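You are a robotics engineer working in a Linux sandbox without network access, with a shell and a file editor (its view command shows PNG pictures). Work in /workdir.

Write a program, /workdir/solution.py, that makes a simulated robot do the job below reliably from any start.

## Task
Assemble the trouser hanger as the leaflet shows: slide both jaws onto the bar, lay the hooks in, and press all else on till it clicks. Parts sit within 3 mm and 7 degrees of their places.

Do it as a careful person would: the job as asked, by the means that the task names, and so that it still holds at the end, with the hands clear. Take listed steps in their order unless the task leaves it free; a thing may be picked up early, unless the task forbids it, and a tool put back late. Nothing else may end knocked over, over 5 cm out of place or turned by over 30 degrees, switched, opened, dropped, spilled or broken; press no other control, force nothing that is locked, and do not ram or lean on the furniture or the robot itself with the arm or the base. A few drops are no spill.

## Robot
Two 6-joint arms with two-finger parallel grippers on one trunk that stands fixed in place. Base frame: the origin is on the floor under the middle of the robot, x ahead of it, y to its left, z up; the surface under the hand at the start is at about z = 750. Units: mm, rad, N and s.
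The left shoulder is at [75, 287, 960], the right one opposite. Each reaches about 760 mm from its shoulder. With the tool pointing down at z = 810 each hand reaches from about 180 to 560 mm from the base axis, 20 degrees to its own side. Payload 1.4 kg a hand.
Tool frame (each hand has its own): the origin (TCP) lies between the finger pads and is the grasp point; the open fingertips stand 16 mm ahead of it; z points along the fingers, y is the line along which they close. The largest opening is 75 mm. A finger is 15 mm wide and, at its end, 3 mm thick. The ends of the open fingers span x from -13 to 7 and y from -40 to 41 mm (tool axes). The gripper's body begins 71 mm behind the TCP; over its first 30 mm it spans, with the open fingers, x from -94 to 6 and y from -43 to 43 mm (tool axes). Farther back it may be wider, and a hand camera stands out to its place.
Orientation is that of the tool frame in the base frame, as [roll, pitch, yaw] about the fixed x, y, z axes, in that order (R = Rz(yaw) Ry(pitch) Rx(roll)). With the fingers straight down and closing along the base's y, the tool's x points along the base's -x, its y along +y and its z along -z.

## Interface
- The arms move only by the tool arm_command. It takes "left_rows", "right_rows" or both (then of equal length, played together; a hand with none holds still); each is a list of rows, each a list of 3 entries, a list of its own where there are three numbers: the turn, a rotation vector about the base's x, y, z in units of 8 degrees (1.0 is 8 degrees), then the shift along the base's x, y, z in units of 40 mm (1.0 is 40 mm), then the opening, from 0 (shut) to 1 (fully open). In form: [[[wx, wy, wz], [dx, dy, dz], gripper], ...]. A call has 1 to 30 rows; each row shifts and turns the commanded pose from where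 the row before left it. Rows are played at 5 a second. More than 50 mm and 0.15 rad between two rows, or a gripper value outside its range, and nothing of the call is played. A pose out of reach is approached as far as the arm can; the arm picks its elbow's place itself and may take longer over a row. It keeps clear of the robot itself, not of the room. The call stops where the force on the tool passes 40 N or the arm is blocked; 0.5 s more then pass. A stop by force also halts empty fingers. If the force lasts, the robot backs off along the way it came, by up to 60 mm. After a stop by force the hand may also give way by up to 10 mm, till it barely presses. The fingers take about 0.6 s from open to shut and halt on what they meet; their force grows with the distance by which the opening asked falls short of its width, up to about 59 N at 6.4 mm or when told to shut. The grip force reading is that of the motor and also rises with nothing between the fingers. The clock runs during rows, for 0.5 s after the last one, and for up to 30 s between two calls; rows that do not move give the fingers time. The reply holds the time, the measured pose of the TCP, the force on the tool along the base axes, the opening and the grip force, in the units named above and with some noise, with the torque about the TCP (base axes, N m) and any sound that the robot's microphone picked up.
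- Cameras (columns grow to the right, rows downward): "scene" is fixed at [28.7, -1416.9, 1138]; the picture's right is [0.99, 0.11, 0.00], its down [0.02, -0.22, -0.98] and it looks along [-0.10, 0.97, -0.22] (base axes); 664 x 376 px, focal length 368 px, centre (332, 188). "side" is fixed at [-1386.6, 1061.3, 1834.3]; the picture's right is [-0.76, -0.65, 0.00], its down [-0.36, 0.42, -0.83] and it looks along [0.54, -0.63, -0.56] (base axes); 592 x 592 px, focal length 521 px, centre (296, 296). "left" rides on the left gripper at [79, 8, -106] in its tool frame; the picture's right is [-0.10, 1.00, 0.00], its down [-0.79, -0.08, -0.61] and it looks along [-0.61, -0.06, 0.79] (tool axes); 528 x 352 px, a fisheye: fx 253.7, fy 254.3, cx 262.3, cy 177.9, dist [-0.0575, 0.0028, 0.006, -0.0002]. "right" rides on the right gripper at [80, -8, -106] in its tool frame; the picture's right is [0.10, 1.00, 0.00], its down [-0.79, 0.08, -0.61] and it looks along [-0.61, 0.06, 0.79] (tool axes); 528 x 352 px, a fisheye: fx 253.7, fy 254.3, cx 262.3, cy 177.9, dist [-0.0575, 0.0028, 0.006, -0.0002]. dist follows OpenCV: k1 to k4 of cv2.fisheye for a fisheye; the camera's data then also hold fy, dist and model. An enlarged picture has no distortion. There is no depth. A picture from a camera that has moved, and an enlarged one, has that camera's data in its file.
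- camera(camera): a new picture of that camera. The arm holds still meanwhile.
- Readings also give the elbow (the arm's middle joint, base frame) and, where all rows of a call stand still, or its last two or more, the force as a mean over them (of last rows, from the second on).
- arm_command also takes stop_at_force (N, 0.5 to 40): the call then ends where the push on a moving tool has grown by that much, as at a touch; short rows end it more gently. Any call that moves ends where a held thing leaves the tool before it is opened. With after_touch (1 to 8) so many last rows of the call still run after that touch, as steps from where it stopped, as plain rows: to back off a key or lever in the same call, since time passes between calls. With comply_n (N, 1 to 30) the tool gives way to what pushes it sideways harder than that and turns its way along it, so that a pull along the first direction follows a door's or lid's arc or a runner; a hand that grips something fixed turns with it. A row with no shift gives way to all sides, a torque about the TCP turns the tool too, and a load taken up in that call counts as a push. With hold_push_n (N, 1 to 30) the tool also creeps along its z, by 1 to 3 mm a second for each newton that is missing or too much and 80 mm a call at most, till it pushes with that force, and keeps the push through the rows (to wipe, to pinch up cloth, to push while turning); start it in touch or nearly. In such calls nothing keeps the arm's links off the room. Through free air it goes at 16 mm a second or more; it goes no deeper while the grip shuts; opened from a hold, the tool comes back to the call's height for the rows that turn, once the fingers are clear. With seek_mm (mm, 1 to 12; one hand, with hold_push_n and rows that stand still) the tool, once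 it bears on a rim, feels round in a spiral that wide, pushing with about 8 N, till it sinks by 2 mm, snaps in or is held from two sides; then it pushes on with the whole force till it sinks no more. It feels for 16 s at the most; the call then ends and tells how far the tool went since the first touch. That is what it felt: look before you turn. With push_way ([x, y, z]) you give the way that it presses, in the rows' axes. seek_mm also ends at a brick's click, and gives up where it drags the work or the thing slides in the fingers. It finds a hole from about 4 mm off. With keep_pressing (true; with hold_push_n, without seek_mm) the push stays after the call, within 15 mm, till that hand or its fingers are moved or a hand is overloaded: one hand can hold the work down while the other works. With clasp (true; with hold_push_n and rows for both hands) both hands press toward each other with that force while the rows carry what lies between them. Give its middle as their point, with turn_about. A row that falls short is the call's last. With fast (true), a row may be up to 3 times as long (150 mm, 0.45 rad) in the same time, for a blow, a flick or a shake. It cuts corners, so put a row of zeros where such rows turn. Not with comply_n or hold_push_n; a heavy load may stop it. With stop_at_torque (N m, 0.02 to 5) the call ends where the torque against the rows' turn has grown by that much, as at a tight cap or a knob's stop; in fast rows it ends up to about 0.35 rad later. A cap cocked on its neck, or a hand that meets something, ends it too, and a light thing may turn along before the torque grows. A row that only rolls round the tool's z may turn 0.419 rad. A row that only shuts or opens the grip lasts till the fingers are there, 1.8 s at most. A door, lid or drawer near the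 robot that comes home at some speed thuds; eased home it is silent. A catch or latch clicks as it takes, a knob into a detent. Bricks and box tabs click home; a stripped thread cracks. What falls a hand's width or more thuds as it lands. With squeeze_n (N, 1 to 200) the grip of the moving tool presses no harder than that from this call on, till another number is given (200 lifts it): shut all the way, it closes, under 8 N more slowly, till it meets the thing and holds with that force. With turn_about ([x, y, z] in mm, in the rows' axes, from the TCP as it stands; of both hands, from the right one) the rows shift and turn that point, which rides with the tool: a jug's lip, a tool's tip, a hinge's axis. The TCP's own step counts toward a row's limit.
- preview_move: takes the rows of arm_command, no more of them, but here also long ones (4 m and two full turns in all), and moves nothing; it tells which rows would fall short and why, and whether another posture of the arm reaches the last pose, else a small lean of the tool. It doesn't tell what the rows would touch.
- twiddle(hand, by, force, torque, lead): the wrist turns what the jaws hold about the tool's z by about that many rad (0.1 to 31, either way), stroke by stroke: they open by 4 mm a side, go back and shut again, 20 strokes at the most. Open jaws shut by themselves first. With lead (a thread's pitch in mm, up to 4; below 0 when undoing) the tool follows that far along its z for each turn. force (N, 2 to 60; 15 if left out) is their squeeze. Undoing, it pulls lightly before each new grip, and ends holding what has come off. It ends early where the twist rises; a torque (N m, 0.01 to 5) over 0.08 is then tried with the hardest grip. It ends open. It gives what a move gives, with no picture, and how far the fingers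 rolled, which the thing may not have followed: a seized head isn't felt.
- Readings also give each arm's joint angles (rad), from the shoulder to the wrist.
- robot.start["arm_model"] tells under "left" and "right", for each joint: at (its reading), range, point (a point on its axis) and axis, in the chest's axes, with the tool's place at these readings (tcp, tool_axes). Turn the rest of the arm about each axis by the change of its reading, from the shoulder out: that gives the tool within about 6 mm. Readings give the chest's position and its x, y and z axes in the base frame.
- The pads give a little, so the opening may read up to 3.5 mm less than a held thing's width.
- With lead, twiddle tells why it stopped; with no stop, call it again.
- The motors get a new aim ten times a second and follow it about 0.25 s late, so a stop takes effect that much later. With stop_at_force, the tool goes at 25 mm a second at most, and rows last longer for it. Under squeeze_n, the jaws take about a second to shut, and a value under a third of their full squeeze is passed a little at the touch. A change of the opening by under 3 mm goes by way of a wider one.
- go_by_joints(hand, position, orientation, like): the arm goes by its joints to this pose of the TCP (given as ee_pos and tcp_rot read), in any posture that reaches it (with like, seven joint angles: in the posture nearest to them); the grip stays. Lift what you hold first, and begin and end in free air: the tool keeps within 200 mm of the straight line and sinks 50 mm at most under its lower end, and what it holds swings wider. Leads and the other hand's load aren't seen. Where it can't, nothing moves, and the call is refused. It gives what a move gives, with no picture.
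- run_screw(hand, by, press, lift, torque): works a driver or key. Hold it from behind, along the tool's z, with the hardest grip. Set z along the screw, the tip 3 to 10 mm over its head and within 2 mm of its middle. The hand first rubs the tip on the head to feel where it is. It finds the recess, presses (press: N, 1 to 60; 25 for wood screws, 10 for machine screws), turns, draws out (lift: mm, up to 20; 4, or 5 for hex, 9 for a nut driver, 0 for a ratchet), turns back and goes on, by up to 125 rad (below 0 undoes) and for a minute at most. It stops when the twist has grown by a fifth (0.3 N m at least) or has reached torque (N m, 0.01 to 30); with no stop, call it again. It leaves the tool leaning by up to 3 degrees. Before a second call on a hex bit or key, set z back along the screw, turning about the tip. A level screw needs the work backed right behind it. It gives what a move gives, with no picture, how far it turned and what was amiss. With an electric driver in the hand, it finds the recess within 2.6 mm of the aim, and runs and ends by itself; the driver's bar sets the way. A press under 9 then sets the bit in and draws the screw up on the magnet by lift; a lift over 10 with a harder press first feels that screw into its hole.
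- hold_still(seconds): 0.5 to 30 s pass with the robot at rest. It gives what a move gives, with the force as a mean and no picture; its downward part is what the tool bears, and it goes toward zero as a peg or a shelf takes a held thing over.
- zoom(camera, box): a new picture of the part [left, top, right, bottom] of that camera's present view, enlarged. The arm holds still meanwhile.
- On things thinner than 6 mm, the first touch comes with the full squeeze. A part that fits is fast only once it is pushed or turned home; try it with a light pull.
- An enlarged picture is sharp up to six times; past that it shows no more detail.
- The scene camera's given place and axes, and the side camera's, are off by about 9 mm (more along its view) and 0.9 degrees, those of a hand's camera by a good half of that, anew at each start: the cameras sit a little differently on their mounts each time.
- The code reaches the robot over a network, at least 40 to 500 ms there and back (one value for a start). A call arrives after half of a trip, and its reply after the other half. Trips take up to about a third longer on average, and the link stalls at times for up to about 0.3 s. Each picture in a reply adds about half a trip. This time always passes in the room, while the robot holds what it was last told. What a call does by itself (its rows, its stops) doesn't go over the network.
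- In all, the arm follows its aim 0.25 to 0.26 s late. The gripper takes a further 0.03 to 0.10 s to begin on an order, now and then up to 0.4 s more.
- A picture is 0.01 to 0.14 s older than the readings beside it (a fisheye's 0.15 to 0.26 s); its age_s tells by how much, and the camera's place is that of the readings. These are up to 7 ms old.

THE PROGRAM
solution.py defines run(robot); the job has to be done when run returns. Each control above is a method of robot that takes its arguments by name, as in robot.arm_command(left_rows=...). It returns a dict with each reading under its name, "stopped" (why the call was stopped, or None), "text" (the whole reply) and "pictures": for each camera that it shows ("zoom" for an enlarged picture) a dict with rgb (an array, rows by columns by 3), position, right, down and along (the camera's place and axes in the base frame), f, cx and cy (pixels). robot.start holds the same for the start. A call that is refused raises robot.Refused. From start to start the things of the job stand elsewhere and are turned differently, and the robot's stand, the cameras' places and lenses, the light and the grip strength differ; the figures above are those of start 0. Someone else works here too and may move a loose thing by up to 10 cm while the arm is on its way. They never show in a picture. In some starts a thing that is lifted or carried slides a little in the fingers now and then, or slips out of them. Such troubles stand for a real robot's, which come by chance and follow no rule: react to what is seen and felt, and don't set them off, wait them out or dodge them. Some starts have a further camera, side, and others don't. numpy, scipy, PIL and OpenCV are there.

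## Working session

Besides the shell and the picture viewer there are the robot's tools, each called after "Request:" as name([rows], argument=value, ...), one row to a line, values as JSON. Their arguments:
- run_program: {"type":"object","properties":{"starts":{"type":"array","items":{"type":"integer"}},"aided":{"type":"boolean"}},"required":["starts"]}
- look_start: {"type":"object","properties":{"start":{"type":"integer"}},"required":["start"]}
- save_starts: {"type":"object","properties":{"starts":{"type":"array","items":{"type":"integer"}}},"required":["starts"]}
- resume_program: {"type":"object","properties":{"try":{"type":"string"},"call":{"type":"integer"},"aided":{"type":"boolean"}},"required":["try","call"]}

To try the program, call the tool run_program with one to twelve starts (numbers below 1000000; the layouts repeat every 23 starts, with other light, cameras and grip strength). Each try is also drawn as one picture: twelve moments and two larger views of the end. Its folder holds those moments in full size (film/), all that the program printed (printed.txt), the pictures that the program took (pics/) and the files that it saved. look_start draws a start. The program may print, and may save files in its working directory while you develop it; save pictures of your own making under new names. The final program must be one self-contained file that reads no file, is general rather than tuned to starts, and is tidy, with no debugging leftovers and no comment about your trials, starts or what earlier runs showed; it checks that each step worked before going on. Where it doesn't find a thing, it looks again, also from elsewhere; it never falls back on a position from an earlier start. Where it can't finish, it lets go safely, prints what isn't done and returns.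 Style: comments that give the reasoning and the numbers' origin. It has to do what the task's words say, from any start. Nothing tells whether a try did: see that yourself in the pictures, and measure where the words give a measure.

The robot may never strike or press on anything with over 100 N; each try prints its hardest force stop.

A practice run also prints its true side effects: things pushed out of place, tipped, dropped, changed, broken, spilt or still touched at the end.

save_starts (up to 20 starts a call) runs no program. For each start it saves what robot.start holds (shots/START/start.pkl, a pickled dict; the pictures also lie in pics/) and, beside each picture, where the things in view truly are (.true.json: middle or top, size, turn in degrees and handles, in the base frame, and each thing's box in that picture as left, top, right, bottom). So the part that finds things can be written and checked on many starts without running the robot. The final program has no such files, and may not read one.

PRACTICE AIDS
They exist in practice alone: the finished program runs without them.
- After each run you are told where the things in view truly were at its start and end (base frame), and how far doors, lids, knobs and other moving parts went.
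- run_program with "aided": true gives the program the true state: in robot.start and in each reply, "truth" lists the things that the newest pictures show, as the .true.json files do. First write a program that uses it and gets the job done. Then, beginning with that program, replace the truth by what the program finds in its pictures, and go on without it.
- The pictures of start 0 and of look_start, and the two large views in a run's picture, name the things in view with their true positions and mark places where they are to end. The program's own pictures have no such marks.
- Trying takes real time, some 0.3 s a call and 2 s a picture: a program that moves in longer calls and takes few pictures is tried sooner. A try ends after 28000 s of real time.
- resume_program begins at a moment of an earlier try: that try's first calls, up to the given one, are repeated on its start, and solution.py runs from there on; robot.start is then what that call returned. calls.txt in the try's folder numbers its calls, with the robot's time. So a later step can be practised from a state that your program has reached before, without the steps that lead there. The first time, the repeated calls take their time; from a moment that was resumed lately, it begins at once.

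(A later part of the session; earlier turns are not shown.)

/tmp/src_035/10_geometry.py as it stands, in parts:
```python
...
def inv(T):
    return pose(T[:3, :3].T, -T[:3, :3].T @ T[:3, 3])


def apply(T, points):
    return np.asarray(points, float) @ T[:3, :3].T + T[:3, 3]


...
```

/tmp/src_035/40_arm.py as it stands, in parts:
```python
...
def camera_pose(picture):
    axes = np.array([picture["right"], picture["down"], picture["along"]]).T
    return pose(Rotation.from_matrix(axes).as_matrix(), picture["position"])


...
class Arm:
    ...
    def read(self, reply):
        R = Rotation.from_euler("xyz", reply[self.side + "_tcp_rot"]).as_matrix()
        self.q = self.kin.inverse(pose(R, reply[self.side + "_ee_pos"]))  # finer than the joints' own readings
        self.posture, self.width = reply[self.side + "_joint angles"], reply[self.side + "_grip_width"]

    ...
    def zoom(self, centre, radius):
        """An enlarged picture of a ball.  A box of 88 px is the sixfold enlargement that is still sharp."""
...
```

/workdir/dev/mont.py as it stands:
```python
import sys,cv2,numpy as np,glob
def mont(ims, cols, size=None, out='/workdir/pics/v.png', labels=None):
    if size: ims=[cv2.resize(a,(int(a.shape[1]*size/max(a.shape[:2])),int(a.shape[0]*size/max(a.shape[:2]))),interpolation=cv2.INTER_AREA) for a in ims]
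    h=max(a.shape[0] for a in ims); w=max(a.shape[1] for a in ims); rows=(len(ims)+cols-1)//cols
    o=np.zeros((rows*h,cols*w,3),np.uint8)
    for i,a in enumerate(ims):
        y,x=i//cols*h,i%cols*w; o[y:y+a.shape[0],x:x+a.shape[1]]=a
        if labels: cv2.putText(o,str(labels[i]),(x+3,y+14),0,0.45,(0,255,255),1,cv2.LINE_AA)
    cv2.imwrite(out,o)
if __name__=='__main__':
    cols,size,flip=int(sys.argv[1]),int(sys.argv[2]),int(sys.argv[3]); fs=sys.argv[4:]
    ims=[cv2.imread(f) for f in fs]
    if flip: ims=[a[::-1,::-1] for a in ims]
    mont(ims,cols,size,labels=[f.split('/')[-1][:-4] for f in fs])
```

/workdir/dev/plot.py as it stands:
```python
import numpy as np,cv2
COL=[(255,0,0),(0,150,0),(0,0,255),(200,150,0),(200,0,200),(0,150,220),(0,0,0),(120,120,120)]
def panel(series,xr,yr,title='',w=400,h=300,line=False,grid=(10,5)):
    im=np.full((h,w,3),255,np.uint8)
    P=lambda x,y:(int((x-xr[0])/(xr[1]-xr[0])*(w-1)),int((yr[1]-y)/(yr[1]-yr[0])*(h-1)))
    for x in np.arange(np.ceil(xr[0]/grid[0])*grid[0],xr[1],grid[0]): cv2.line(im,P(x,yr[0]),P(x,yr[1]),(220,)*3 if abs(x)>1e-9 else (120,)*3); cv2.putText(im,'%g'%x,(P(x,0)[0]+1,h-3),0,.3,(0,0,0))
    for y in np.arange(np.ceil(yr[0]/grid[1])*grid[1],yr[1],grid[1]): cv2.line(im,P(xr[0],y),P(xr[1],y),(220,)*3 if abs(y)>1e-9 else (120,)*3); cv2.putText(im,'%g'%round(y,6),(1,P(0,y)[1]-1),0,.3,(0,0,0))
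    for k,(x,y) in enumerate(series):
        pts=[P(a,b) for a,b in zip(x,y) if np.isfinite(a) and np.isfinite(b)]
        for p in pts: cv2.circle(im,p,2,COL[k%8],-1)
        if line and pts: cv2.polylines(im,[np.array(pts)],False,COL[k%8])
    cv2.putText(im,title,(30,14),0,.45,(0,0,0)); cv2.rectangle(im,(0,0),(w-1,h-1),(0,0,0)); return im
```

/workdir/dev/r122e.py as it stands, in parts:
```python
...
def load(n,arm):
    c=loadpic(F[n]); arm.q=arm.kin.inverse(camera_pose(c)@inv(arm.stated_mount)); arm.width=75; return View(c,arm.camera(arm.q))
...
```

View /workdir/runs/036_start125/film.png

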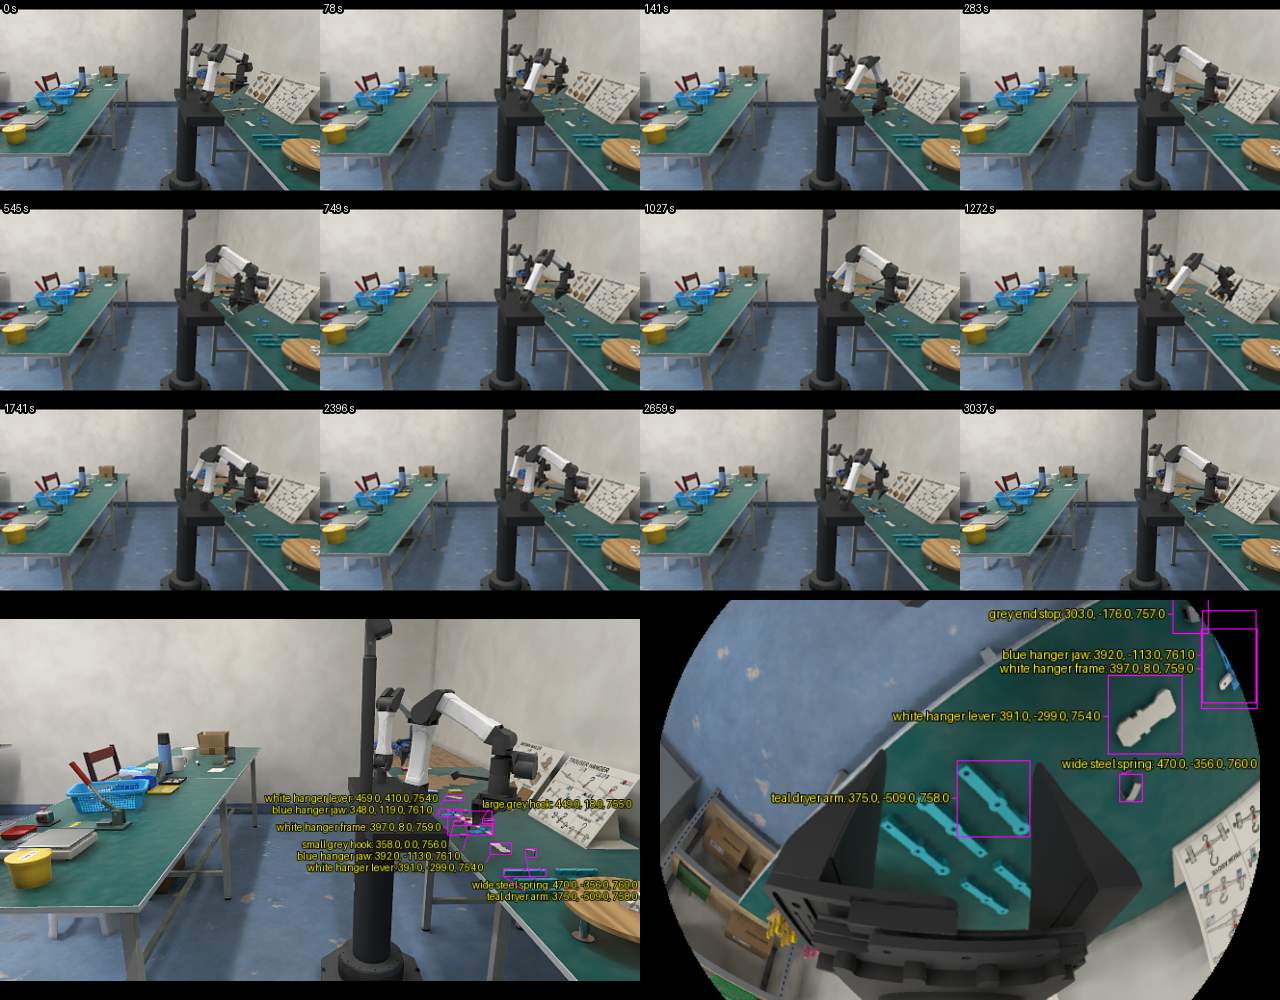

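```bash
cd /workdir; wc -l runs/036_start125/calls.txt; ls runs/036_start125/pics | grep png | sed 's/.*_//' | sort | uniq -c; head -5 runs/036_start125/calls.txt; cat src/80_job.py
```

```text
2611 runs/036_start125/calls.txt
    162 left.png
    207 right.png
      1 scene.png
      1 side.png
   1132 zoom.png
1 5.0 s arm_command
2 5.9 s go_by_joints
3 11.2 s arm_command
4 12.0 s go_by_joints
5 12.2 s zoom
# --------------------------------------------------------------------------------------
# The job
# --------------------------------------------------------------------------------------

class Job(Fitting):
    def __init__(self, robot):
        super().__init__(robot)
        self.steps = leaflet_steps()
        self.seats = [seat for step in self.steps for seat in step]
        self.site = None  # the frame's pose for the work
        self.hemmed_in = []  # parts that cannot be gripped while the hanger lies so near
        self.spoilt = []  # outlines of where no part is to be put, lest the same moves go round in circles
        self.refused = robot.Refused

    def seat_for(self, part):
        """Of two like parts the left one goes to the left seat."""
        seats = sorted((seat for seat in self.seats if seat.kind is part.kind and seat.part is None),
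                       key=lambda seat: (self.site @ seat.in_frame)[1, 3])
        parts = sorted((other for other in self.bench.parts if other.kind is part.kind and other.seat is None),
                       key=lambda other: other.centre[1])
        return seats[min(parts.index(part), len(seats) - 1)]

    def reserved(self):
        """The cells of the map that are spoilt, or that the hanger and fingers at work on it will need."""
        layer = np.zeros(self.bench.CELLS, np.uint8)
        seats = [apply(self.site, footprints(seat)) for seat in self.seats]
        for outline in outlines(FRAME.shape, self.site) + seats + self.spoilt:
            self.bench.paint(layer, outline, 1, 24)
        return layer > 0

    def obstacles(self, outlines, gap, but=None):
        return in_the_way([part for part in self.bench.parts if movable(part) and part is not but], outlines, gap)

    def ways_to_seat(self, seat):
        """The grips that seat the part about as easily as the best one does."""
        relief = Relief(self.bench, [part for part in self.bench.parts if part is self.frame or part.seat])
        options = relief.options(seat.kind, self.site @ seat.stations[0], seating=True)
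        return [option for option in options if option.effort < min(other.effort for other in options) + 1.5]

    def best_way(self, seat):
        for way in self.ways_to_seat(seat):
            return way
        raise Setback(f"no hand gets at the {seat}")

    def onward_grips(self, part):
        if isinstance(part.kind, Fallen):
            return [Option(0, grip, part.T, set()) for arm in self.arms for grip in turning_grips(arm, part.kind)]
        return [leave._replace(blockers=set()) for leave in self.ways_to_seat(self.seat_for(part))]

    def make_room(self, part, way, obstacles=(), waiting=()):
        """Sets aside one of the parts that obstruct a way of moving this part.  False if there is none."""
        for obstacle in [*obstacles, *way[0].blockers | way[1].blockers]:
            for option in way:
                hand = apply(option.grip.tool, hand_points(option.grip.arm, option.grip.hold.width))
                self.spoilt.append(apply(option.T, np.vstack([part.shape.corners, hand[hand[:, 2] < CARRY]])))
            self.set_aside(obstacle, waiting)
            return True
        return False

    def set_aside(self, part, waiting=()):
        """Moves a part to a free spot from which it can be seated, or first a part that hems it in."""
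        relief = Relief(self.bench, [part])
        takes = [take for take in relief.options(part.kind, part.T) if not take.blockers & set(waiting)]
        lifted = stopover(relief, part, takes, self.onward_grips(part), self.reserved())
        way = lifted or way_in(relief, part)
        if way is None or (way[0].blockers | way[1].blockers) & set(waiting):
            self.hemmed_in, self.site = [part], None
            self.bench.lose(part)  # so that it, and the mat around it, get a new look
            raise Setback(f"no way to move the {part}")
        if self.make_room(part, way, (), (*waiting, part)):
            return
        if lifted:
            self.spoilt.append(apply(way[1].T, [part.shape.middle]))
            self.pick(part, way[0])
            self.put(way[1])
        else:
            self.draw_in(part, *way)

    def turn_up(self, part):
        """Gives a fallen part a quarter turn, or first moves it to where a hand can do that."""
        relief = Relief(self.bench, [part])
        way = direct_way(relief.options(part.kind, part.T), self.onward_grips(part))
        leave = way and not way[0].blockers and landing(relief, part, way[0].grip, self.reserved())
        if not leave:
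            return self.set_aside(part)
        self.pick(part, way[0])
        self.set_down(leave)
        self.bench.lose(part)  # the search for it shows how it has come to rest

    def move_frame(self):
        frame = self.frame
        obstacles = self.obstacles(hanger_outlines(self.bench, frame, self.site), FINGER_ROOM)
        relief = Relief(self.bench, [part for part in self.bench.parts if part is frame or part.seat])
        covered = any(part.kind is COVER for part in self.bench.riders(frame))
        takes = [take for take in relief.options(FRAME, frame.T) if take.grip.hold.x or not covered]
        way = direct_way(takes, relief.options(FRAME, self.site))
        if way is None:
            self.site = None
            raise Setback("no way to move the frame")
        if not self.make_room(frame, way, obstacles):
            self.pick(frame, way[0])
            self.put(way[1])

    def fill(self, seat):
        """Brings the seat's part into it, or else does what has to be done first."""
        frame = self.frame
        part = next(part for part in self.bench.loose(seat.kind) if self.seat_for(part) is seat)
        leaves = [leave._replace(blockers=leave.blockers - {part}) for leave in self.ways_to_seat(seat)]
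        way = direct_way(Relief(self.bench, [part]).options(part.kind, part.T), leaves)
        if way is None:
            return self.set_aside(part)
        if not self.make_room(part, way, self.obstacles([apply(frame.T, footprints(seat))], 14, part)):
            self.pick(part, way[0])
            (self.slide_on if seat.kind is JAW else self.insert)(seat, way[1])
            self.site = frame.T

    def reexamine(self, seat):
        """Looks afresh at a part that may not sit, and if so takes it off or has it searched for."""
        part, verdicts = seat.part, []
        for arm, T in itertools.islice(self.viewpoints(part.centre, 70), 4):
            self.go(arm, T, 75)
            if seat.kind is not JAW:
                verdicts.append(self.sits(self.first_look_at(arm, seat), arm, seat))
            elif self.sight_jaw(arm, part, 25) and abs(part.local[0, 3]) < BAR_END + 10:
                verdicts.append(True)
            if False in verdicts or verdicts.count(True) == 2:  # an offset may not show from one side
                break
        if False in verdicts:
            return self.pick(part, self.best_way(seat))
        seat.doubtful = False
        if True not in verdicts and not any(later.part for later in self.seats[self.seats.index(seat) + 2:]):
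            seat.part = None
            self.bench.lose(part)

    def has_popped(self):
        return sum(seat.has_clicked for seat in self.seats) > sum(arm.clicks - arm.pops for arm in self.arms)

    def press_popped(self):
        """A sound does not tell which part came out again; most likely it is the latest, or one near that."""
        clicked = [seat for seat in self.seats if seat.has_clicked]
        clicked.sort(key=lambda seat, last=clicked[-1]: np.linalg.norm(seat.part.centre - last.part.centre))
        if not any(self.press_on(seat) for seat in clicked[:4]):
            self.arms[0].pops -= 1
            print("a part was heard to come loose, but none near it clicks when pressed")

    def is_done(self, seat, tolerance):
        if seat.part is None or seat.doubtful:
            return False
        if seat.kind is JAW:
            return abs(self.offset(seat, seat.part)[0]) < tolerance
        return seat.has_clicked or not seat.clicks

    def open_seats(self):
        """Work on a jaw shifts it a little, so the jaws are set exactly only when all else is done."""
        return next(filter(None, ([seat for seat in self.seats if not self.is_done(seat, tolerance)]
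                                  for tolerance in (6, 1.4))), [])

    def advance(self, seat):
        """Does one handling that brings the seat nearer to being done."""
        for kind in self.bench.missing():
            if kind in (FRAME, seat.kind) or (kind in self.bench.last_seen and self.searches[kind] < 6):
                return self.look_for(kind)
        frame = self.frame
        if self.frame_astray:
            self.site = None
            return self.find_hanger()
        if self.site is None or all(way.effort > 3.5 for way in self.ways_to_seat(seat)):
            self.site = choose_site(self.bench, frame, self.open_seats(), self.hemmed_in)
        if apart(frame.shape, frame.T, self.site) > SITE_TOLERANCE:
            return self.move_frame()
        self.site = frame.T
        fallen = [part for part in self.bench.parts if isinstance(part.kind, Fallen)]
        if fallen:
            self.turn_up(fallen[0])
        elif seat.part is None:
            seat.doubtful = False
            self.fill(seat)
        elif seat.doubtful:
            self.reexamine(seat)
        elif seat.kind is JAW:
            self.adjust_jaw(seat, self.best_way(seat).grip)
        else:
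            seat.has_clicked = self.press_on(seat) or self.press_on(seat)
            if not seat.has_clicked:
                seat.doubtful = True
                self.pick(seat.part, self.best_way(seat))
                raise Setback(f"the {seat} does not click")

    def inspect(self):
        """A last look at both jaws, the only parts that can still have moved."""
        for seat in self.seats:
            if seat.kind is JAW:
                arm, T = next(self.viewpoints(seat.part.centre, 45))
                self.go(arm, T, 75)
                self.follow_jaw(arm, seat, 12)

    def recover(self):
        """After a setback: a part that is still held goes back onto the mat, and the hands go up."""
        for arm in self.arms:
            part = arm.load
            if part:
                arm.fingers(0)
                if arm.width > 3:
                    relief = Relief(self.bench, [part] + self.bench.riders(part))
                    self.set_down(spot_near(relief, part, arm.take) or arm.take)
                arm.load = None
                self.mislay(part)
            if arm.lowest(arm.T) < CARRY - 6:
                self.let_go(arm, 4)

    def mislay(self, part):
        """Has a part searched for that may have slipped or fallen."""
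        part.ride_on(None)
        part.T = flat(*part.T[:2, 3], yaw_of(part.T))
        if self.bench.riders(part):
            self.frame_astray = True
        else:
            self.bench.lose(part)

    def assemble(self):
        """Goes on till all is done, or till 14 setbacks or 45 handlings in a row have brought no progress."""
        fewest, setbacks, handlings = np.inf, 0, 0
        while setbacks < 14 and handlings < 45:
            self.grip_in_use = None
            handlings += 1
            try:
                self.recover()
                if self.has_popped() and not self.frame_astray:
                    self.press_popped()
                elif self.open_seats() or self.frame_astray:
                    self.advance((self.open_seats() or self.seats)[0])
                else:
                    self.inspect()
                    if not self.open_seats():
                        return
            except (Setback, self.refused) as setback:
                print(setback)
                setbacks += 1
                self.spoilt = []
                if self.grip_in_use:
                    self.grip_in_use.failures += 1
            if len(self.open_seats()) < fewest:
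                fewest, setbacks, handlings, self.spoilt = len(self.open_seats()), 0, 0, []

    def withdraw(self):
        """Leaves the hands empty and clear of the work."""
        for action in (self.recover, self.recover, *(functools.partial(self.park, arm) for arm in self.arms)):
            with reported():
                action()


def run(robot):
    job = Job(robot)
    try:
        job.survey()
        job.assemble()
    except Exception as error:  # whatever went wrong, the hands still have to let go and get clear
        print(f"Giving up after {error!r}")
    job.withdraw()
    undone = ", ".join(map(str, job.open_seats()))
    print(f"Not done: {undone}." if undone else "The hanger is assembled.")
```

```bash
cd /workdir; cat dev/L.py; cat src/25_kinds.py; cat src/50_bench.py
```

```text
import sys,os,json,glob,pickle,time; sys.path.insert(0,'/workdir/dev')
from mont import mont
from plot import panel
for _f in sorted(glob.glob('/workdir/src/*.py')): exec(compile(open(_f).read(),_f,'exec'))
np.set_printoptions(precision=2, suppress=True, linewidth=200)
KIND={'white hanger frame':'frame','large grey hook':'large hook','small grey hook':'small hook','blue hanger jaw':'jaw','white neck cover':'cover','red size button':'button','black grip pad':'pad','white hanger lever':'lever','wide steel spring':'spring','grey end stop':'stop'}
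def draw(view,bodies,others=(),up=1,flip=True,crop=False):
    im=cv2.resize(view.rgb[:,:,::-1],None,fx=up,fy=up,interpolation=cv2.INTER_CUBIC); allp=[]
    for b in bodies:
        e=visible_edges(view,b,list(others)+list(bodies),3000)
        if not len(e.points): continue
        off,st,no=match_edges(view,e,b.shape.colour,0.4); ok=(st>0.15)&(np.abs(off)<3*no)
        P=view.project(e.points)*up; allp.append(P)
        for p,o in zip(P,ok): cv2.circle(im,(int((p[0]-.5)*16),int((p[1]-.5)*16)),14,(0,255,0) if o else (0,0,255),-1,cv2.LINE_AA,4)
    if crop and allp:
        P=np.vstack(allp); lo=np.maximum(P.min(0)-15,0).astype(int); hi=(P.max(0)+15).astype(int); im=im[lo[1]:hi[1],lo[0]:hi[0]]
    return np.ascontiguousarray(im[::-1,::-1]) if flip else im
def true_pose(t,shape):
    return flat(*t['centre'][:2],np.radians(t['yaw']))@shift(-shape.middle[0],-shape.middle[1])
def truth_of(s):
    T={}
    for f in glob.glob(f'/workdir/shots/{s}/pics/*.true.json'):
        for t in json.load(open(f))['things']:
            if t['name'] in KIND: T[(t['name'],tuple(t['centre']))]=t
    return list(T.values())
def loadpic(f):
    c=json.load(open(f[:-4]+'.json')); c['rgb']=cv2.imread(f)[:,:,::-1].copy(); return c
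class _R: pass
class Refused(Exception): pass
def replay(run):
    D=pickle.load(open(f'/workdir/runs/{run}/data.pkl','rb')); r=_R(); r.start=D['start']
    fs=[f for f in sorted(glob.glob(f'/workdir/runs/{run}/pics/*.png')) if not os.path.basename(f).startswith('000')]
    L=[l for l in D['log'] if l['what'] in('wide','fingers','blob')]; assert len(L)==len(fs),(len(L),len(fs))
    for l,f in zip(L,fs): l['file']=f
    return D,{s:Arm(r,s) for s in('left','right')}
GOOD=(0,1,2,3,4,5,6,8,10,11)
OFFLINE=1
_plain={k:globals()[k] for k in('fit','find_fingertips')}
exec(open('/workdir/dev/dbg.py').read()); globals().update(_plain)
def rundata(run):
    D=pickle.load(open(f'/workdir/runs/{run}/data.pkl','rb'))
    D['files']=[None]+sorted([f for f in glob.glob(f'/workdir/runs/{run}/pics/*.png') if not os.path.basename(f).startswith('000')],key=lambda f:int(os.path.basename(f).split('_')[0]))
    n=sum(c[1] in('zoom','camera') for c in D['calls']); D['files']=[None]+D['files'][len(D['files'])-n:]
    return D
def ck(run,k=-1):
    global SPY
    r=_R(); r.start={'time_s':0}; r.Refused=None; SPY=Spy(r)
    fs=sorted(glob.glob(f'/workdir/runs/{run}/ck_*.pkl'),key=lambda f:float(f.split('ck_')[1][:-4])); return load_checkpoint(fs[k])[1]
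BYNAME={k.name:k for k in KINDS+FALLEN}
def refit(D,f):
    v=View(loadpic(D['files'][f['pic']]),f['view']); O=[Body(BYNAME[n].shape if isinstance(n,str) else hand_shape(round(n)),T) for n,T in f['others']]
    return v,Body(BYNAME[f['name']].shape,f['T'].copy()),O
def overlay(D,pic):
    F=[f for f in D['fits'] if f['pic']==pic]
    if not F: return np.ascontiguousarray(cv2.imread(D['files'][pic])[::-1,::-1])
    F=list({(f['name'],f['who']):f for f in F}.values())
    im=cv2.imread(D['files'][pic])
    for f,col in zip(F,[(0,255,0),(0,255,255),(255,255,0),(255,0,255)]*3):
        v,b,O=refit(D,f); e=visible_edges(v,b,O,3000)
        if not len(e.points): continue
        off,st,no=match_edges(v,e,b.shape.colour,0.4); ok=(st>0.15)&(np.abs(off)<3*no)
        for p,o in zip(v.project(e.points),ok): cv2.circle(im,(int((p[0]-.5)*16),int((p[1]-.5)*16)),16,col if o else (0,0,255),-1,cv2.LINE_AA,4)
    return np.ascontiguousarray(im[::-1,::-1])
def pulses(run,base=None):
    D=rundata(run); j=ck(run,0); A={a.side:a for a in j.arms}; out=[]
    n0=int(open(f'/workdir/runs/{run}/log.txt').read().split('CHECKPOINT call ')[1].split()[0])
    if D['start']['time_s']==0:
        rr=_R(); rr.start=D['start']; n0=0; old=A; A={s:Arm(rr,s) for s in A}
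        for s in A: A[s].errors=old[s].errors
    for n,name,who,k,r in D['calls']:
        if name=='go_by_joints' and n>n0:
            a=A[k['hand']]; a.aim=pose(Rotation.from_euler('xyz',k['orientation']).as_matrix(),k['position']); a.read(r)
        if name!='arm_command' or n<=n0: continue
        side='left' if 'left_rows' in k else 'right'; a=A[side]; q0=a.q; prev=a.kin.inverse(a.aim); aims=[]
        for w,d,g in k[side+'_rows']:
            a.aim=pose(rot(np.radians(w)*8)@a.aim[:3,:3],a.aim[:3,3]+np.array(d)*40); aims.append(a.kin.inverse(a.aim))
        a.read(r); out.append(dict(n=n,who=who,side=side,q0=q0,prev=prev,aims=np.array(aims),q=a.q,w=a.width,tip=a.tip,lev=a.leverage(a.q),r=r))
        if r['stopped']: a.aim=a.kin.forward(a.q)
    return out
# --------------------------------------------------------------------------------------
# The kinds of part, and how each can be gripped
# --------------------------------------------------------------------------------------

# A hold, in the part's axes: the middle of the faces that are pinched, the height of the fingers' lowest
# point, the direction in which they close (degrees from x), and whether it leaves room to seat the part.
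Hold = collections.namedtuple("Hold", "x y z closing width seats askew", defaults=[False, 0])


class Kind:
    """`period` is the turn, in degrees, after which the part looks and fits the same."""

    def __init__(self, name, count, shape, period, holds):
        self.name, self.count, self.shape, self.period, self.holds = name, count, shape, period, holds
        self.upright = self

    def __str__(self):
        return self.name


class Fallen(Kind):
    """A kind of part that has fallen over by a quarter turn about its x (0) or y (1) axis.
    Its hold closes along that axis, so that the hand can turn it back."""

    def __init__(self, kind, axis, how):
        turn = pose(rot(np.eye(3)[axis] * np.pi / 2))
        size = np.abs(apply(turn, kind.shape.high - kind.shape.low))
        fall = shift(z=size[2] / 2) @ turn @ shift(*-kind.shape.middle)
        colour = kind.shape.colour.replace("steel", "mirror")  # upright steel faces show nothing but the mat
        shape = Shape(colour, outlines(kind.shape, fall), fillet=kind.shape.fillet)
        hold = Hold(0, 0, max(size[2] / 2 - 4, 3), 90 * axis, round(size[axis]))
        super().__init__(f"{kind.upright} {how}", 0, shape, 360 if kind.upright is kind else 180, [hold])
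        self.upright, self.axis = kind.upright, np.eye(3)[axis]


def fallen_kinds(kind, axis):
    on_end = Fallen(kind, axis, "on end")
    return [on_end, Fallen(on_end, axis, "on its back"), Fallen(kind, 1 - axis, "on its side")]


def ring_holds(y, radius, band_degrees):
    across = [Hold(0, y, 3, closing, 2 * radius + 8, closing == 0) for closing in (0, -18, -36)]
    return across + [Hold(*arc(y, radius, degrees, degrees, 1)[0], 3, degrees, 8) for degrees in band_degrees]


FRAME = Kind("frame", 1, frame_shape(), 360, [Hold(0, 27, 3, 0, 28)] + [Hold(x, 0, 3, 90, 16) for x in (-68, 68)])
SMALL_HOOK = Kind("small hook", 1, small_hook_shape(), 360, ring_holds(-46, 14, ()) + [Hold(0, -10, 3, 0, 14)])
LARGE_HOOK = Kind("large hook", 1, large_hook_shape(), 360,
                  ring_holds(88, 24, range(30, 180, 30)) + [Hold(0, 37, 3, 0, 7)])
BUTTON = Kind("button", 1, button_shape(), 15, [Hold(0, 0, 3.5, 0, 22, True)])
COVER = Kind("neck cover", 1, cover_shape(), 180, [Hold(0, 0, 4.5, 0, 35, True), Hold(0, 0, 4.5, 90, 27)])
JAW = Kind("jaw", 2, jaw_shape(), 360, [Hold(0, 0, 11.5, 0, 36, True), Hold(0, 0, 5, 90, 20)])
PAD = Kind("pad", 2, pad_shape(), 180, [Hold(0, 0, 3.3, 0, 22, True), Hold(0, 0, 2.5, 90, 14, False)])
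STOP = Kind("end stop", 2, stop_shape(), 180, [Hold(0, 0, 5, 90, 20, True), Hold(0, 0, 5, 0, 16)])
LEVER = Kind("lever", 2, lever_shape(), 360,
             [Hold(0, -25, 2, 0, 25, True), Hold(0, 13, 2, 0, 34), Hold(0, -50, 2, 0, 34)])
SPRING = Kind("spring", 2, spring_shape(), 180, [Hold(0, 0, 12, 0, 29, True), Hold(0, 0, 10, 90, 12)])
KINDS = [FRAME, SMALL_HOOK, LARGE_HOOK, BUTTON, COVER, JAW, PAD, STOP, LEVER, SPRING]
FALLEN = fallen_kinds(SPRING, 0) + fallen_kinds(STOP, 1) + fallen_kinds(COVER, 0)  # the others are too flat to tip
# --------------------------------------------------------------------------------------
# What is known of the bench
# --------------------------------------------------------------------------------------

class Part(Body):
    def __init__(self, kind, T, propped=False):
        super().__init__(kind.shape, T)
        self.kind = kind
        self.seat = None  # its place in the hanger, once it is there
        self.stay = object()  # stands for its present stay at one spot; renewed whenever it may have moved
        self.sighting = None
        self.propped = propped  # it leans on another part

    def __str__(self):
        return self.kind.name

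    def touched(self):
        self.stay, self.sighting = object(), None


def in_the_way(parts, convex_outlines, gap):
    """The parts that, seen from above, come nearer than `gap` to one of the outlines."""
    hulls = [ConvexHull(outline[:, :2]).equations for outline in convex_outlines]
    return [part for part in parts if any(
        (apply(part.T, part.shape.points[::4])[:, :2] @ h[:, :2].T + h[:, 2]).max(axis=1).min() < gap for h in hulls)]


def overlap(a, b):
    return np.linalg.norm(a.centre - b.centre) < a.shape.radius + b.shape.radius and any(
        in_the_way([one], outlines(other.shape, other.T), -1.5) for one, other in ((a, b), (b, a)))


def levelled(T, eye, middle):
    """Pose T, slid along the line of sight till it lies on the bench: a picture tells distance least well."""
    centre = apply(T, middle)
    x, y, _ = eye + (centre - eye) * (TABLE + middle[2] - eye[2]) / (centre[2] - eye[2])
    return flat(x, y, yaw_of(T)) @ shift(*-middle[:2])


Sighting = collections.namedtuple("Sighting", "arm q shape stay relative share", defaults=[0.9])


def calibrate(arms, sightings):
    """Finds the arms' errors such that each part lies on the bench, and at one spot for all who saw it."""
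    size = len(Arm.SPREAD)
    marks, records = {}, []
    for s in sightings:
        long = s.shape is FRAME.shape  # both its ends count, as it also shows its direction well
        for k, point in enumerate([(0, 0, 8)] + [(x, 0, 6) for x in (-140, 140)] if long else [s.shape.middle]):
            records.append((s, point, marks.setdefault((s.stay, k), len(marks))))
    spots = np.full((len(marks), 2), np.nan)
    for softness in (12, 4, 3):
        H = np.diag(np.r_[np.tile(1 / Arm.SPREAD ** 2, len(arms)), np.full(spots.size, 1e-6)])
        gradient = np.r_[np.concatenate([-arm.errors / Arm.SPREAD ** 2 for arm in arms]), np.zeros(spots.size)]
        for _, group in itertools.groupby(records, lambda record: id(record[0].q)):
            group = list(group)
            arm, q = group[0][0][:2]
            camera, leverage = arm.camera(q), arm.leverage(q)
            tool, points, axes = arm.kin.chain(arm.true_joints(q))
            for s, point, mark in group:
                seen = apply(camera @ s.relative, point)
                if np.isnan(spots[mark, 0]):
                    spots[mark] = seen[:2]
                joints = np.cross(axes, seen - points).T
                J = np.hstack([joints, joints * leverage, np.eye(3), -skew(seen - arm.kin.shoulder), tool[:3, :3],
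                               -skew(seen - apply(tool, TIP)) @ tool[:3, :3], -np.eye(3)[:, :2]])
                # Distance follows from the apparent size, whose edges are good to about 0.1 mm.
                ray, distance = unit(seen - camera[:3, 3]), np.linalg.norm(seen - camera[:3, 3])
                noise_along = distance * (0.004 + 0.12 / s.shape.radius)
                W = np.linalg.inv((0.5 + 0.002 * distance) ** 2 * np.eye(3) + noise_along ** 2 * np.outer(ray, ray))
                if s.shape is FRAME.shape:  # too long to be enlarged, and widened by blur: four times as rough
                    W /= 4 ** 2
                miss = np.r_[spots[mark], TABLE + point[2]] - seen
                W /= 1 + miss @ W @ miss / softness ** 2 if arm.errors.any() else 1
                index = np.r_[arms.index(arm) * size + np.arange(size), len(arms) * size + 2 * mark + np.arange(2)]
                H[np.ix_(index, index)] += J.T @ W @ J
                gradient[index] += J.T @ W @ miss
        change = np.linalg.solve(H, gradient)
        for k, arm in enumerate(arms):
            arm.errors = arm.errors + change[k * size:(k + 1) * size]
        spots += change[len(arms) * size:].reshape(-1, 2)


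def find_fingertips(arm):
    """Where the camera sits, from where it sees the fingertips: (share of edges found, its pose in the tool)."""
    view = arm.zoom(arm.tip, 52)
    view.T = arm.stated_mount
    tips = Body(fingertips_shape(arm.width), np.eye(4))
    roots = Body(Shape("black", finger_pieces(arm.width - 3, [(3, -20, 8, 8)] + FINGER[2:]), spacing=20), np.eye(4))
    roots.ride_on(tips)
    results = []
    for farther in range(-28, 29, 4):  # about five times the 6 mm by which the stated place is off along the view
        tips.T = pose(p=farther * unit(TIP - view.eye))
        for reach in (22, 4):
            tips.T = best_of(search(view, tips, [roots], reach))[1]
        share = fit(view, tips, [roots], [9, 9, 9, 0.3, 0.3, 0.5], TIP, (2, 2, 1.2, 0.7, 0.5, 0.4)).share
        results.append((share, inv(tips.T) @ view.T))
    return best_of(results)


class Bench:
    """The parts that were found, and a map of where bare mat has been seen."""

    CELL, CORNER, CELLS = 2.0, np.array([0.0, -750.0]), (500, 750)

    def __init__(self, arms):
        self.arms, self.parts, self.sightings, self.last_seen = arms, [], [], {}
        self.mat = np.zeros(self.CELLS, np.uint8)

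    def cells(self, points):
        index = np.clip((points[:, :2] - self.CORNER) // self.CELL, 0, np.array(self.CELLS) - 1).astype(int)
        return index[:, 0], index[:, 1]

    def paint(self, layer, points, value, margin):
        hull = cv2.convexHull(np.stack(self.cells(points)[::-1], axis=1).astype(np.int32))
        cv2.fillConvexPoly(layer, hull, value)
        cv2.polylines(layer, [hull], True, value, max(1, round(2 * margin / self.CELL)))

    def loose(self, kind):
        return [part for part in self.parts if part.kind is kind and part.carrier is None]

    def riders(self, base):
        return [rider for part in self.parts if part.carrier is base for rider in (part, *self.riders(part))]

    def missing(self):
        return [kind for kind in KINDS if sum(part.kind.upright is kind for part in self.parts) < kind.count]

    def note_mat(self, view, hand):
        """Glare, parts and fingers can only hide the mat, so one picture that shows it is enough."""
        shown = cv2.erode(((likeness(view.image, "mat") > 0.5) & ~view.silhouette([hand], 3)).astype(np.uint8), None)
        index = np.argwhere(self.mat == 0)
        points = np.c_[(index + 0.5) * self.CELL + self.CORNER, np.full(len(index), TABLE)]
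        steep = np.linalg.norm(points - view.eye, axis=1) < 1.8 * (view.eye[2] - TABLE)
        index, pixels = index[steep], view.project(points[steep])
        inside = view.inside(pixels)
        self.mat[tuple(index[inside].T)] = shown[tuple(pixels[inside].astype(int).T[::-1])]

    def note(self, arm, part, relative, share):
        """Takes in a sighting of a part that lies on the bench; it also serves to calibrate the arm."""
        part.sighting = Sighting(arm, arm.q, part.shape, part.stay, relative, share)
        self.sightings.append(part.sighting)
        calibrate(self.arms, self.sightings)
        for known in self.parts:
            if known.sighting is not None:
                camera = known.sighting.arm.camera(known.sighting.q)
                known.T = levelled(camera @ known.sighting.relative, camera[:3, 3], known.shape.middle)

    def scan(self, arm, again=False):
        """Examines the patches in the hand's view; those of known parts only if asked to look `again`."""
        wide = arm.picture()
        if not again:
            self.forget_absent(wide, arm.body())
        known = [arm.body()] + ([] if again else self.parts)
        patches = [(colour, wide.project(patch)) for colour, patch in blobs(wide, known)]
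        below = wide.project(wide.eye - UP)
        # The nearest come first: what they tell of the arm's errors helps with the others.
        for colour, pixels in sorted(patches, key=lambda p: np.linalg.norm(p[1].mean(axis=0) - below)):
            wide.T = arm.camera(arm.q)
            patch = wide.on_plane(pixels, TABLE + 8)
            centre, radius = enclosing_ball(patch)
            area = cv2.contourArea(patch[:, :2].astype(np.float32))
            part_sized = 80 < area < 9000 and radius < (190 if area > 2500 else 70)
            if not part_sized or np.linalg.norm(centre - wide.eye) > min(1.8 * (wide.eye[2] - TABLE), 430):
                continue
            if not (again or self.missing() or np.linalg.norm((centre - arm.tip)[:2]) < radius + 50):
                continue
            view = arm.zoom(centre, radius + 15)
            fallen = [] if again else [kind for kind in FALLEN if kind.upright in self.missing()]
            leeway = np.inf if again else 16  # once the arms are calibrated: 4 % of the longest distance
            found = recognise(view, colour, patch, KINDS + fallen, [arm.body()], leeway)
            if found:
                share, kind, T = found
                part = self.identify(Part(kind, levelled(T, view.eye, kind.shape.middle)), arm, again)
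                if part is not None:
                    self.note(arm, part, inv(view.T) @ T, share)
        wide.T = arm.camera(arm.q)
        if not again:
            self.note_mat(wide, arm.body())
        return wide

    def comb(self, arm, kind, place):
        """Searches round a place by edges alone, for a part that forms no patch of its own because it touches
        something or stands in front of it."""
        postures, others = [kind] + [k for k in FALLEN if k.upright is kind], [arm.body()] + self.parts
        on_mat = cv2.dilate(self.mat, np.ones((15, 15), np.uint8))
        view = arm.zoom(place, 125)
        view.image[view.silhouette(others, 3)] = np.median(view.image[likeness(view.image, "mat") > 0.5], axis=0)
        guesses, found = [], []
        for posture, x, y in itertools.product(postures, range(-80, 81, 40), range(-80, 81, 40)):
            shape = posture.shape
            start = Body(shape, flat(place[0] + x, place[1] + y, 0) @ shift(*-shape.middle[:2]))
            score, T = best_of(search(view, start, [], 24, range(0, posture.period, 15), None, 6 / shape.radius ** 0.6))
            guesses.append((score * on_mat[self.cells(apply(T, [shape.middle]))][0], apply(T, shape.middle)))
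        spots = [place]
        for _, spot in sorted(guesses, key=lambda guess: -guess[0]):
            if len(spots) < 5 and all(np.linalg.norm(spot - other) > 12 for other in spots):
                spots.append(spot)
        for spot in spots:
            view = arm.zoom(spot, kind.shape.radius + 20)
            for posture in postures:
                found += [(share, Part(posture, levelled(body.T, view.eye, body.shape.middle)))
                          for share, body in find(view, posture, spot, 14, others) if body.T[2, 3] < TABLE + 8]
                start = Body(posture.shape, shift(z=5) @ flat(*spot[:2], 0) @ shift(*-posture.shape.middle[:2]))
                share, body = find_propped(view, [start], others, 14, range(0, posture.period, 15))
                if in_the_way(self.parts, outlines(body.shape, body.T), 1):
                    found.append((share - 0.12, Part(posture, body.T, propped=True)))  # a freer fit finds more edges
        twins = [part for part in self.parts if part.kind.upright is kind]
        found = [(share, part) for share, part in found
                 if share > 0.72 and all(np.linalg.norm(part.centre - twin.centre) > 15 for twin in twins)]
        note('comb', [(round(s, 2), str(p), p.propped, p.centre.round()) for s, p in sorted(found, key=lambda f: -f[0])[:4]])
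        if found:
            self.add(best_of(found)[1])

    def lose(self, part):
        self.parts.remove(part)
        self.last_seen[part.kind.upright] = part.centre

    def forget_absent(self, view, hand):
        """Drops the loose parts in whose places the picture shows bare mat."""
        mat = likeness(view.image, "mat")
        for part in [p for p in self.parts if p.carrier is None and p.kind is not FRAME]:
            if np.linalg.norm(part.centre - view.eye) < 350 and share_in_sight(view, part, [hand]) > 0.9 \
                    and (mat[view.silhouette([part], 1)] > 0.5).mean() > (0.97 if part.kind.upright is SPRING else 0.8):
                self.lose(part)

    def identify(self, new, arm, surveying):
        """The known part that the new one is, give or take the arms' errors, or else the new one itself."""
        distance = {part: np.linalg.norm(part.centre - new.centre) for part in self.loose(new.kind)}
        for part in sorted(distance, key=distance.get):
            in_this_picture = part.sighting is not None and part.sighting.q is arm.q
            turn = wrap(np.degrees(yaw_of(part.T) - yaw_of(new.T)), new.kind.period)
            if distance[part] < (10 if in_this_picture else 45) and abs(turn) < 10:
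                return part
        if not surveying:
            if any(part.carrier is not arm and part.shape.radius > new.shape.radius and overlap(part, new)
                   for part in self.parts):
                return None
            if new.kind.upright not in self.missing():  # one too many: the nearest must have been moved here
                moved = min(distance, key=distance.get, default=None)
                if moved is None or distance[moved] > 130:
                    return None
                moved.touched()
                return moved
        return self.add(new)

    def add(self, part):
        self.parts.append(part)
        if part.kind.upright not in self.missing():
            self.last_seen.pop(part.kind.upright, None)
        return part

    def weed(self):
        """A part that is half hidden may be taken for another.  Keeps what was seen most often and best."""
        support = collections.Counter()
        for sighting in self.sightings:
            support[sighting.stay] += sighting.share ** 4 * sighting.shape.radius ** 0.5
        candidates, self.parts = sorted(self.parts, key=lambda part: -support[part.stay]), []
        for part in candidates:
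            if part.kind in self.missing() and not any(overlap(part, other) for other in self.parts):
                self.parts.append(part)
        self.sightings = [s for s in self.sightings if any(s.stay is part.stay for part in self.parts)]
```

```bash
cd /workdir; cat src/70_handling.py
```

```text
# --------------------------------------------------------------------------------------
# Handling: looking round, taking a part up and putting it down
# --------------------------------------------------------------------------------------

# Fingertips' place, heading and lean (degrees) of the left hand; the right one mirrors them.  Together the
# views show all of the bench that the arms can reach, most of it twice, and the postures are varied enough
# to calibrate the arms.
SURVEY = [((330, 70, 920), -20, 0), ((260, 200, 900), 10, 0), ((340, 250, 900), 40, 0), ((400, 170, 850), 65, 5),
          ((490, 250, 880), 30, 5), ((560, 250, 920), 30, 25), ((450, 310, 880), -40, 0)]
PARKED = ((230, 460, 900), 45, 0)


def mirrored(arm, tip, heading, lean):
    return hand_pose(np.array(tip) * [1, arm.sign, 1], arm.sign * np.radians(heading), np.radians(lean))


def nearest_equal(kind, T, like):
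    return min(equal_poses(kind, T), key=lambda equal: np.linalg.norm((equal - like)[:3, :3]))


class Handling:
    def __init__(self, robot):
        self.arms = [Arm(robot, side) for side in ("left", "right")]
        self.bench = Bench(self.arms)
        self.grip_in_use = None
        self.searches = collections.Counter()

    def park(self, arm):
        T = mirrored(arm, *PARKED)
        if np.linalg.norm(arm.T[:3, 3] - T[:3, 3]) > 40:
            arm.travel(T)

    def go(self, arm, T, opening=None):
        """Only one arm is over the work at a time."""
        self.park(self.arms[arm is self.arms[0]])
        arm.travel(T, opening)

    def approach(self, arm, T, opening=None):
        """Goes over a place and makes sure that nothing has been moved there meanwhile."""
        self.go(arm, T, opening)
        before = {part: part.centre for part in self.bench.parts}
        self.bench.scan(arm)
        for part in self.bench.parts:
            if np.linalg.norm(part.centre - before.get(part, np.inf)) > 8 \
                    and np.linalg.norm(part.centre - arm.tip) < part.shape.radius + 90:
                self.grip_in_use = None  # no fault of the grip
                raise Setback(f"the {part} has been moved")

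    def survey(self):
        views = []
        for arm in self.arms:
            best = 0.0
            for station in SURVEY:
                with reported():  # a picture from wherever the hand got to serves as well
                    self.go(arm, mirrored(arm, *station), 75 if best < 0.88 else 0)
                if best < 0.88:
                    share, mount = find_fingertips(arm)
                    if share > max(best, 0.5):
                        best = share
                        arm.set_mount(mount)
                views.append((arm, arm.q, arm.body().shape, self.bench.scan(arm, again=True)))
        self.bench.weed()
        for arm, q, hand, view in views:
            view.T = arm.camera(q)
            self.bench.note_mat(view, Body(hand, arm.tool(q)))

    def viewpoints(self, point, height=130):
        """Arms and poses from which to look at a place from several sides."""
        for arm in sorted(self.arms, key=lambda arm: np.linalg.norm(point - arm.kin.shoulder)):
            x, y, _ = point - arm.kin.shoulder
            for turn in (0, 0.9, -0.9):
                heading = math.atan2(y, x) + turn
                for lean in (0, 0.2, 0.4, 0.6):
                    back = 1.3 * height * math.tan(lean) * np.array([math.cos(heading), math.sin(heading)])
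                    T = hand_pose(np.r_[point[:2] - back, TABLE + height], heading, lean)
                    if arm.strain(T) < np.inf:
                        yield arm, T
                        break

    def look_for(self, kind):
        """Looks where the part was last seen, then everywhere, and from other places than before."""
        self.searches[kind] += 1
        places = [(self.bench.last_seen[kind], 4)] if kind in self.bench.last_seen else []
        aside = 35 * (self.searches[kind] % 3 - 1)
        places += [(np.array([x, y + aside, TABLE]), 1) for y in (420, 140, -140, -420) for x in (330, 520, 680)]
        for place, count in places:
            for arm, T in itertools.islice(self.viewpoints(place), count):
                self.go(arm, T, 75)
                self.bench.scan(arm)
                if kind in self.bench.missing() and (count > 1 or kind not in self.bench.last_seen):
                    self.bench.comb(arm, kind, place)
                if kind not in self.bench.missing():
                    del self.searches[kind]
                    return
        raise Setback(f"the {kind} is not to be found")

    def locate(self, arm, part, reach=10):
        """Takes a close look at a part that lies on the bench.  Returns its pose as the picture alone tells it,
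        where that is sharp enough."""
        view = arm.zoom(part.centre, part.shape.radius + reach)
        body = Body(part.shape, part.T)
        others = [arm.body()] + [other for other in self.bench.parts if other is not part]
        turns = np.arange(-2, 3) * min(3, 100 / part.shape.radius)
        body.T = best_of(search(view, body, others, reach, turns))[1]
        share = fit(view, body, others, [6, 6, 6, 1.5, 1.5, 5]).share
        if share < 0.55 and part in self.bench.parts:
            self.bench.lose(part)
        if part not in self.bench.parts:
            raise Setback(f"the {part} is no longer where it was")
        if part.propped:
            part.T = body.T
        else:
            self.bench.note(arm, part, inv(view.T) @ body.T, share)
        return body.T if share > 0.8 and part.kind is not FRAME else part.T

    def straddle(self, part, option):
        """Brings the open fingers down on both sides of a part."""
        grip = self.grip_in_use = option.grip
        arm = grip.arm

        def goal():
            return nearest_equal(part.kind, part.T, option.T) @ grip.tool

        self.approach(arm, goal(), grip.hold.width + SPARE_OPENING)
        self.locate(arm, part)
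        arm.glide(shift(z=min(part.shape.high[2], 15) + 4 - grip.hold.z) @ goal())
        beyond = apply(self.locate(arm, part, 5), grip.hold[:3]) - apply(part.T, grip.hold[:3])
        part.touched()
        # From so near, a part's size tells its distance to 1.5 mm; any more is an error of the outstretched arm.
        part.T = shift(*beyond * (1 - 1.5 / max(np.linalg.norm(beyond), 1.5))) @ part.T
        arm.trim(goal(), TIP, *((2.5, 1.5, 3) if grip.far else (0.8, 0.7, 1.5)))
        miss = arm.tip - apply(goal(), TIP)
        note('straddle', str(part), arm.side, 'beyond', beyond, 'miss', miss, 'tip', arm.tip[2] - TABLE, grip.lean, grip.far)
        if np.linalg.norm(miss[:2]) > (6 if grip.far else 3) or abs(miss[2]) > 2.2:
            raise Setback(f"the fingers did not get round the {part}")

    def draw_in(self, part, take, leave):
        """A part that is held askew sits badly, so it is held gently and kept just over the mat."""
        arm = take.grip.arm
        self.straddle(part, take)
        step = leave.T[:3, 3] - take.T[:3, 3]
        part.T = shift(*step) @ part.T
        self.bench.lose(part)  # it may turn, and has to be found anew
        try:
            arm.fingers(0, squeeze_n=10)
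            end = shift(*step) @ arm.T
            arm.glide(shift(z=3) @ end, step=5)
            while arm.T[2, 3] > end[2, 3] + 0.5 and arm.tap(2):
                pass
        finally:
            arm.fingers(take.grip.hold.width + SPARE_OPENING, squeeze_n=200)
        arm.rise()

    def pick(self, part, option):
        arm, hold = option.grip.arm, option.grip.hold
        self.straddle(part, option)
        arm.fingers(0)
        if abs(arm.width - hold.width) > 5:
            if not part.seat and part.kind is not FRAME:
                self.bench.lose(part)
            raise Setback(f"the fingers missed the {part}")
        if part.seat:
            part.seat.part = None
        arm.load, arm.take, part.seat, part.propped = part, option, None, False
        part.T = nearest_equal(part.kind, part.T, option.T)
        part.ride_on(arm)
        part.local = shift(y=-apply(part.local, hold[:3])[1]) @ part.local  # closing has centred it
        arm.rise()
        self.check_load(arm, arm.zoom(part.centre, part.shape.radius + 8), 3)

    def check_load(self, arm, view, reach=2):
        """Finds how the part sits in the fingers.  Its height is known best from where it was taken up."""
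        part, others = arm.load, [arm.body()] + self.bench.parts
        before = part.T

        def refit(T, slack):
            part.T = T
            reaches = (reach, 1.5, 0.8, 0.4, 0.4)
            return fit(view, part, others, slack, apply(inv(part.local), TIP), reaches).share, part.T

        share, T = refit(before, [1.5, 1.5, 0.4, 2, 2, 3])
        if share < 0.7:  # it may have slid
            part.T = before
            slid_share, slid = refit(best_of(search(view, part, others, 7, (-4, 0, 4)))[1], [3, 3, 2, 5, 5, 4])
            share, T = best_of([(share, T), (slid_share - 0.12, slid)])
        part.T = T
        if share < 0.5 or abs(arm.width - arm.take.grip.hold.width) > 5:
            part.T = before
            raise Setback(f"the {part} has slipped")

    def let_go(self, arm, spare=SPARE_OPENING):
        part, arm.load = arm.load, None
        if part:
            part.ride_on(None)
        arm.fingers(arm.width + spare)
        arm.rise()

    def put(self, option):
        part = option.grip.arm.load
        self.set_down(option)
        self.locate(option.grip.arm, part)

    def set_down(self, option):
        arm = option.grip.arm
        part = arm.load
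        tool = nearest_equal(part.kind, option.T, option.T @ option.grip.tool @ part.local) @ inv(part.local)
        self.approach(arm, tool)
        arm.glide(shift(z=2) @ tool)
        while arm.lowest(arm.T) > -4 and arm.tap(2):
            pass
        if arm.lowest(arm.T) > 5 and not arm.aim_is_sure:
            raise Setback(f"the {arm.side} arm cannot get down there")
        self.let_go(arm)
```

```bash
cd /workdir; cat > /tmp/spot.py <<'E'
exec(open('/workdir/dev/L.py').read())
run=sys.argv[1]; p=np.array([float(a) for a in sys.argv[2].split(',')]); a,b=int(sys.argv[3]),int(sys.argv[4])
fs=sorted(glob.glob(f'/workdir/runs/{run}/pics/*zoom.png'),key=lambda f:int(os.path.basename(f).split('_')[0]))
out=[]
for f in fs:
    n=int(os.path.basename(f).split('_')[0])
    if not a<=n<=b: continue
    c=json.load(open(f[:-4]+'.json')); 
    T=camera_pose(c); q=apply(inv(T),p)
    if q[2]<=0: continue
    u=c['f']*q[0]/q[2]+c['cx']; v=c['f']*q[1]/q[2]+c['cy']
    im=cv2.imread(f); h,w=im.shape[:2]
    if 0.1*w<u<0.9*w and 0.1*h<v<0.9*h: out.append((n,c['f']/q[2],f))
print([(n,round(s,1)) for n,s,f in out])
sel=[o for o in out if o[1]>float(sys.argv[5])]
sel=sel[::max(1,len(sel)//20)][:20]
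mont([np.ascontiguousarray(cv2.imread(f)[::-1,::-1]) for n,s,f in sel],5,270,labels=[str(n) for n,s,f in sel])
E
OMP_NUM_THREADS=1 python3 /tmp/spot.py 036_start125 358,-79,757 0 700 3
```

```text
[(7, np.float64(1.7)), (10, np.float64(0.9)), (11, np.float64(3.3)), (12, np.float64(3.3)), (22, np.float64(1.8)), (23, np.float64(1.7)), (31, np.float64(1.4)), (86, np.float64(2.0)), (88, np.float64(4.1)), (89, np.float64(4.1)), (92, np.float64(1.2)), (101, np.float64(3.9)), (103, np.float64(3.9)), (105, np.float64(4.0)), (113, np.float64(3.5)), (115, np.float64(3.1)), (117, np.float64(1.1)), (154, np.float64(2.4)), (155, np.float64(2.4)), (156, np.float64(3.5)), (161, np.float64(7.9)), (163, np.float64(8.9)), (170, np.float64(8.0)), (188, np.float64(5.4)), (189, np.float64(1.5)), (191, np.float64(1.7)), (208, np.float64(1.5)), (224, np.float64(1.9)), (572, np.float64(0.9)), (595, np.float64(7.3)), (596, np.float64(8.6)), (600, np.float64(5.0)), (602, np.float64(1.4)), (603, np.float64(5.2)), (604, np.float64(5.1)), (605, np.float64(4.8)), (606, np.float64(4.2)), (612, np.float64(5.3)), (613, np.float64(1.4)), (614, np.float64(5.2)), (615, np.float64(5.3)), (622, np.float64(4.9)), (623, np.float64(1.4)), (624, np.float64(5.2)), (626, np.float64(4.9)), (627, np.float64(4.7)), (632, np.float64(5.2)), (633, np.float64(1.4)), (634, np.float64(5.2)), (636, np.float64(5.4)), (646, np.float64(0.7)), (648, np.float64(0.5)), (655, np.float64(0.5)), (667, np.float64(0.8)), (674, np.float64(8.0)), (678, np.float64(8.2)), (682, np.float64(5.2)), (685, np.float64(1.4)), (686, np.float64(5.2)), (688, np.float64(4.9)), (689, np.float64(5.0)), (694, np.float64(5.3)), (696, np.float64(1.4)), (697, np.float64(5.3))]
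```

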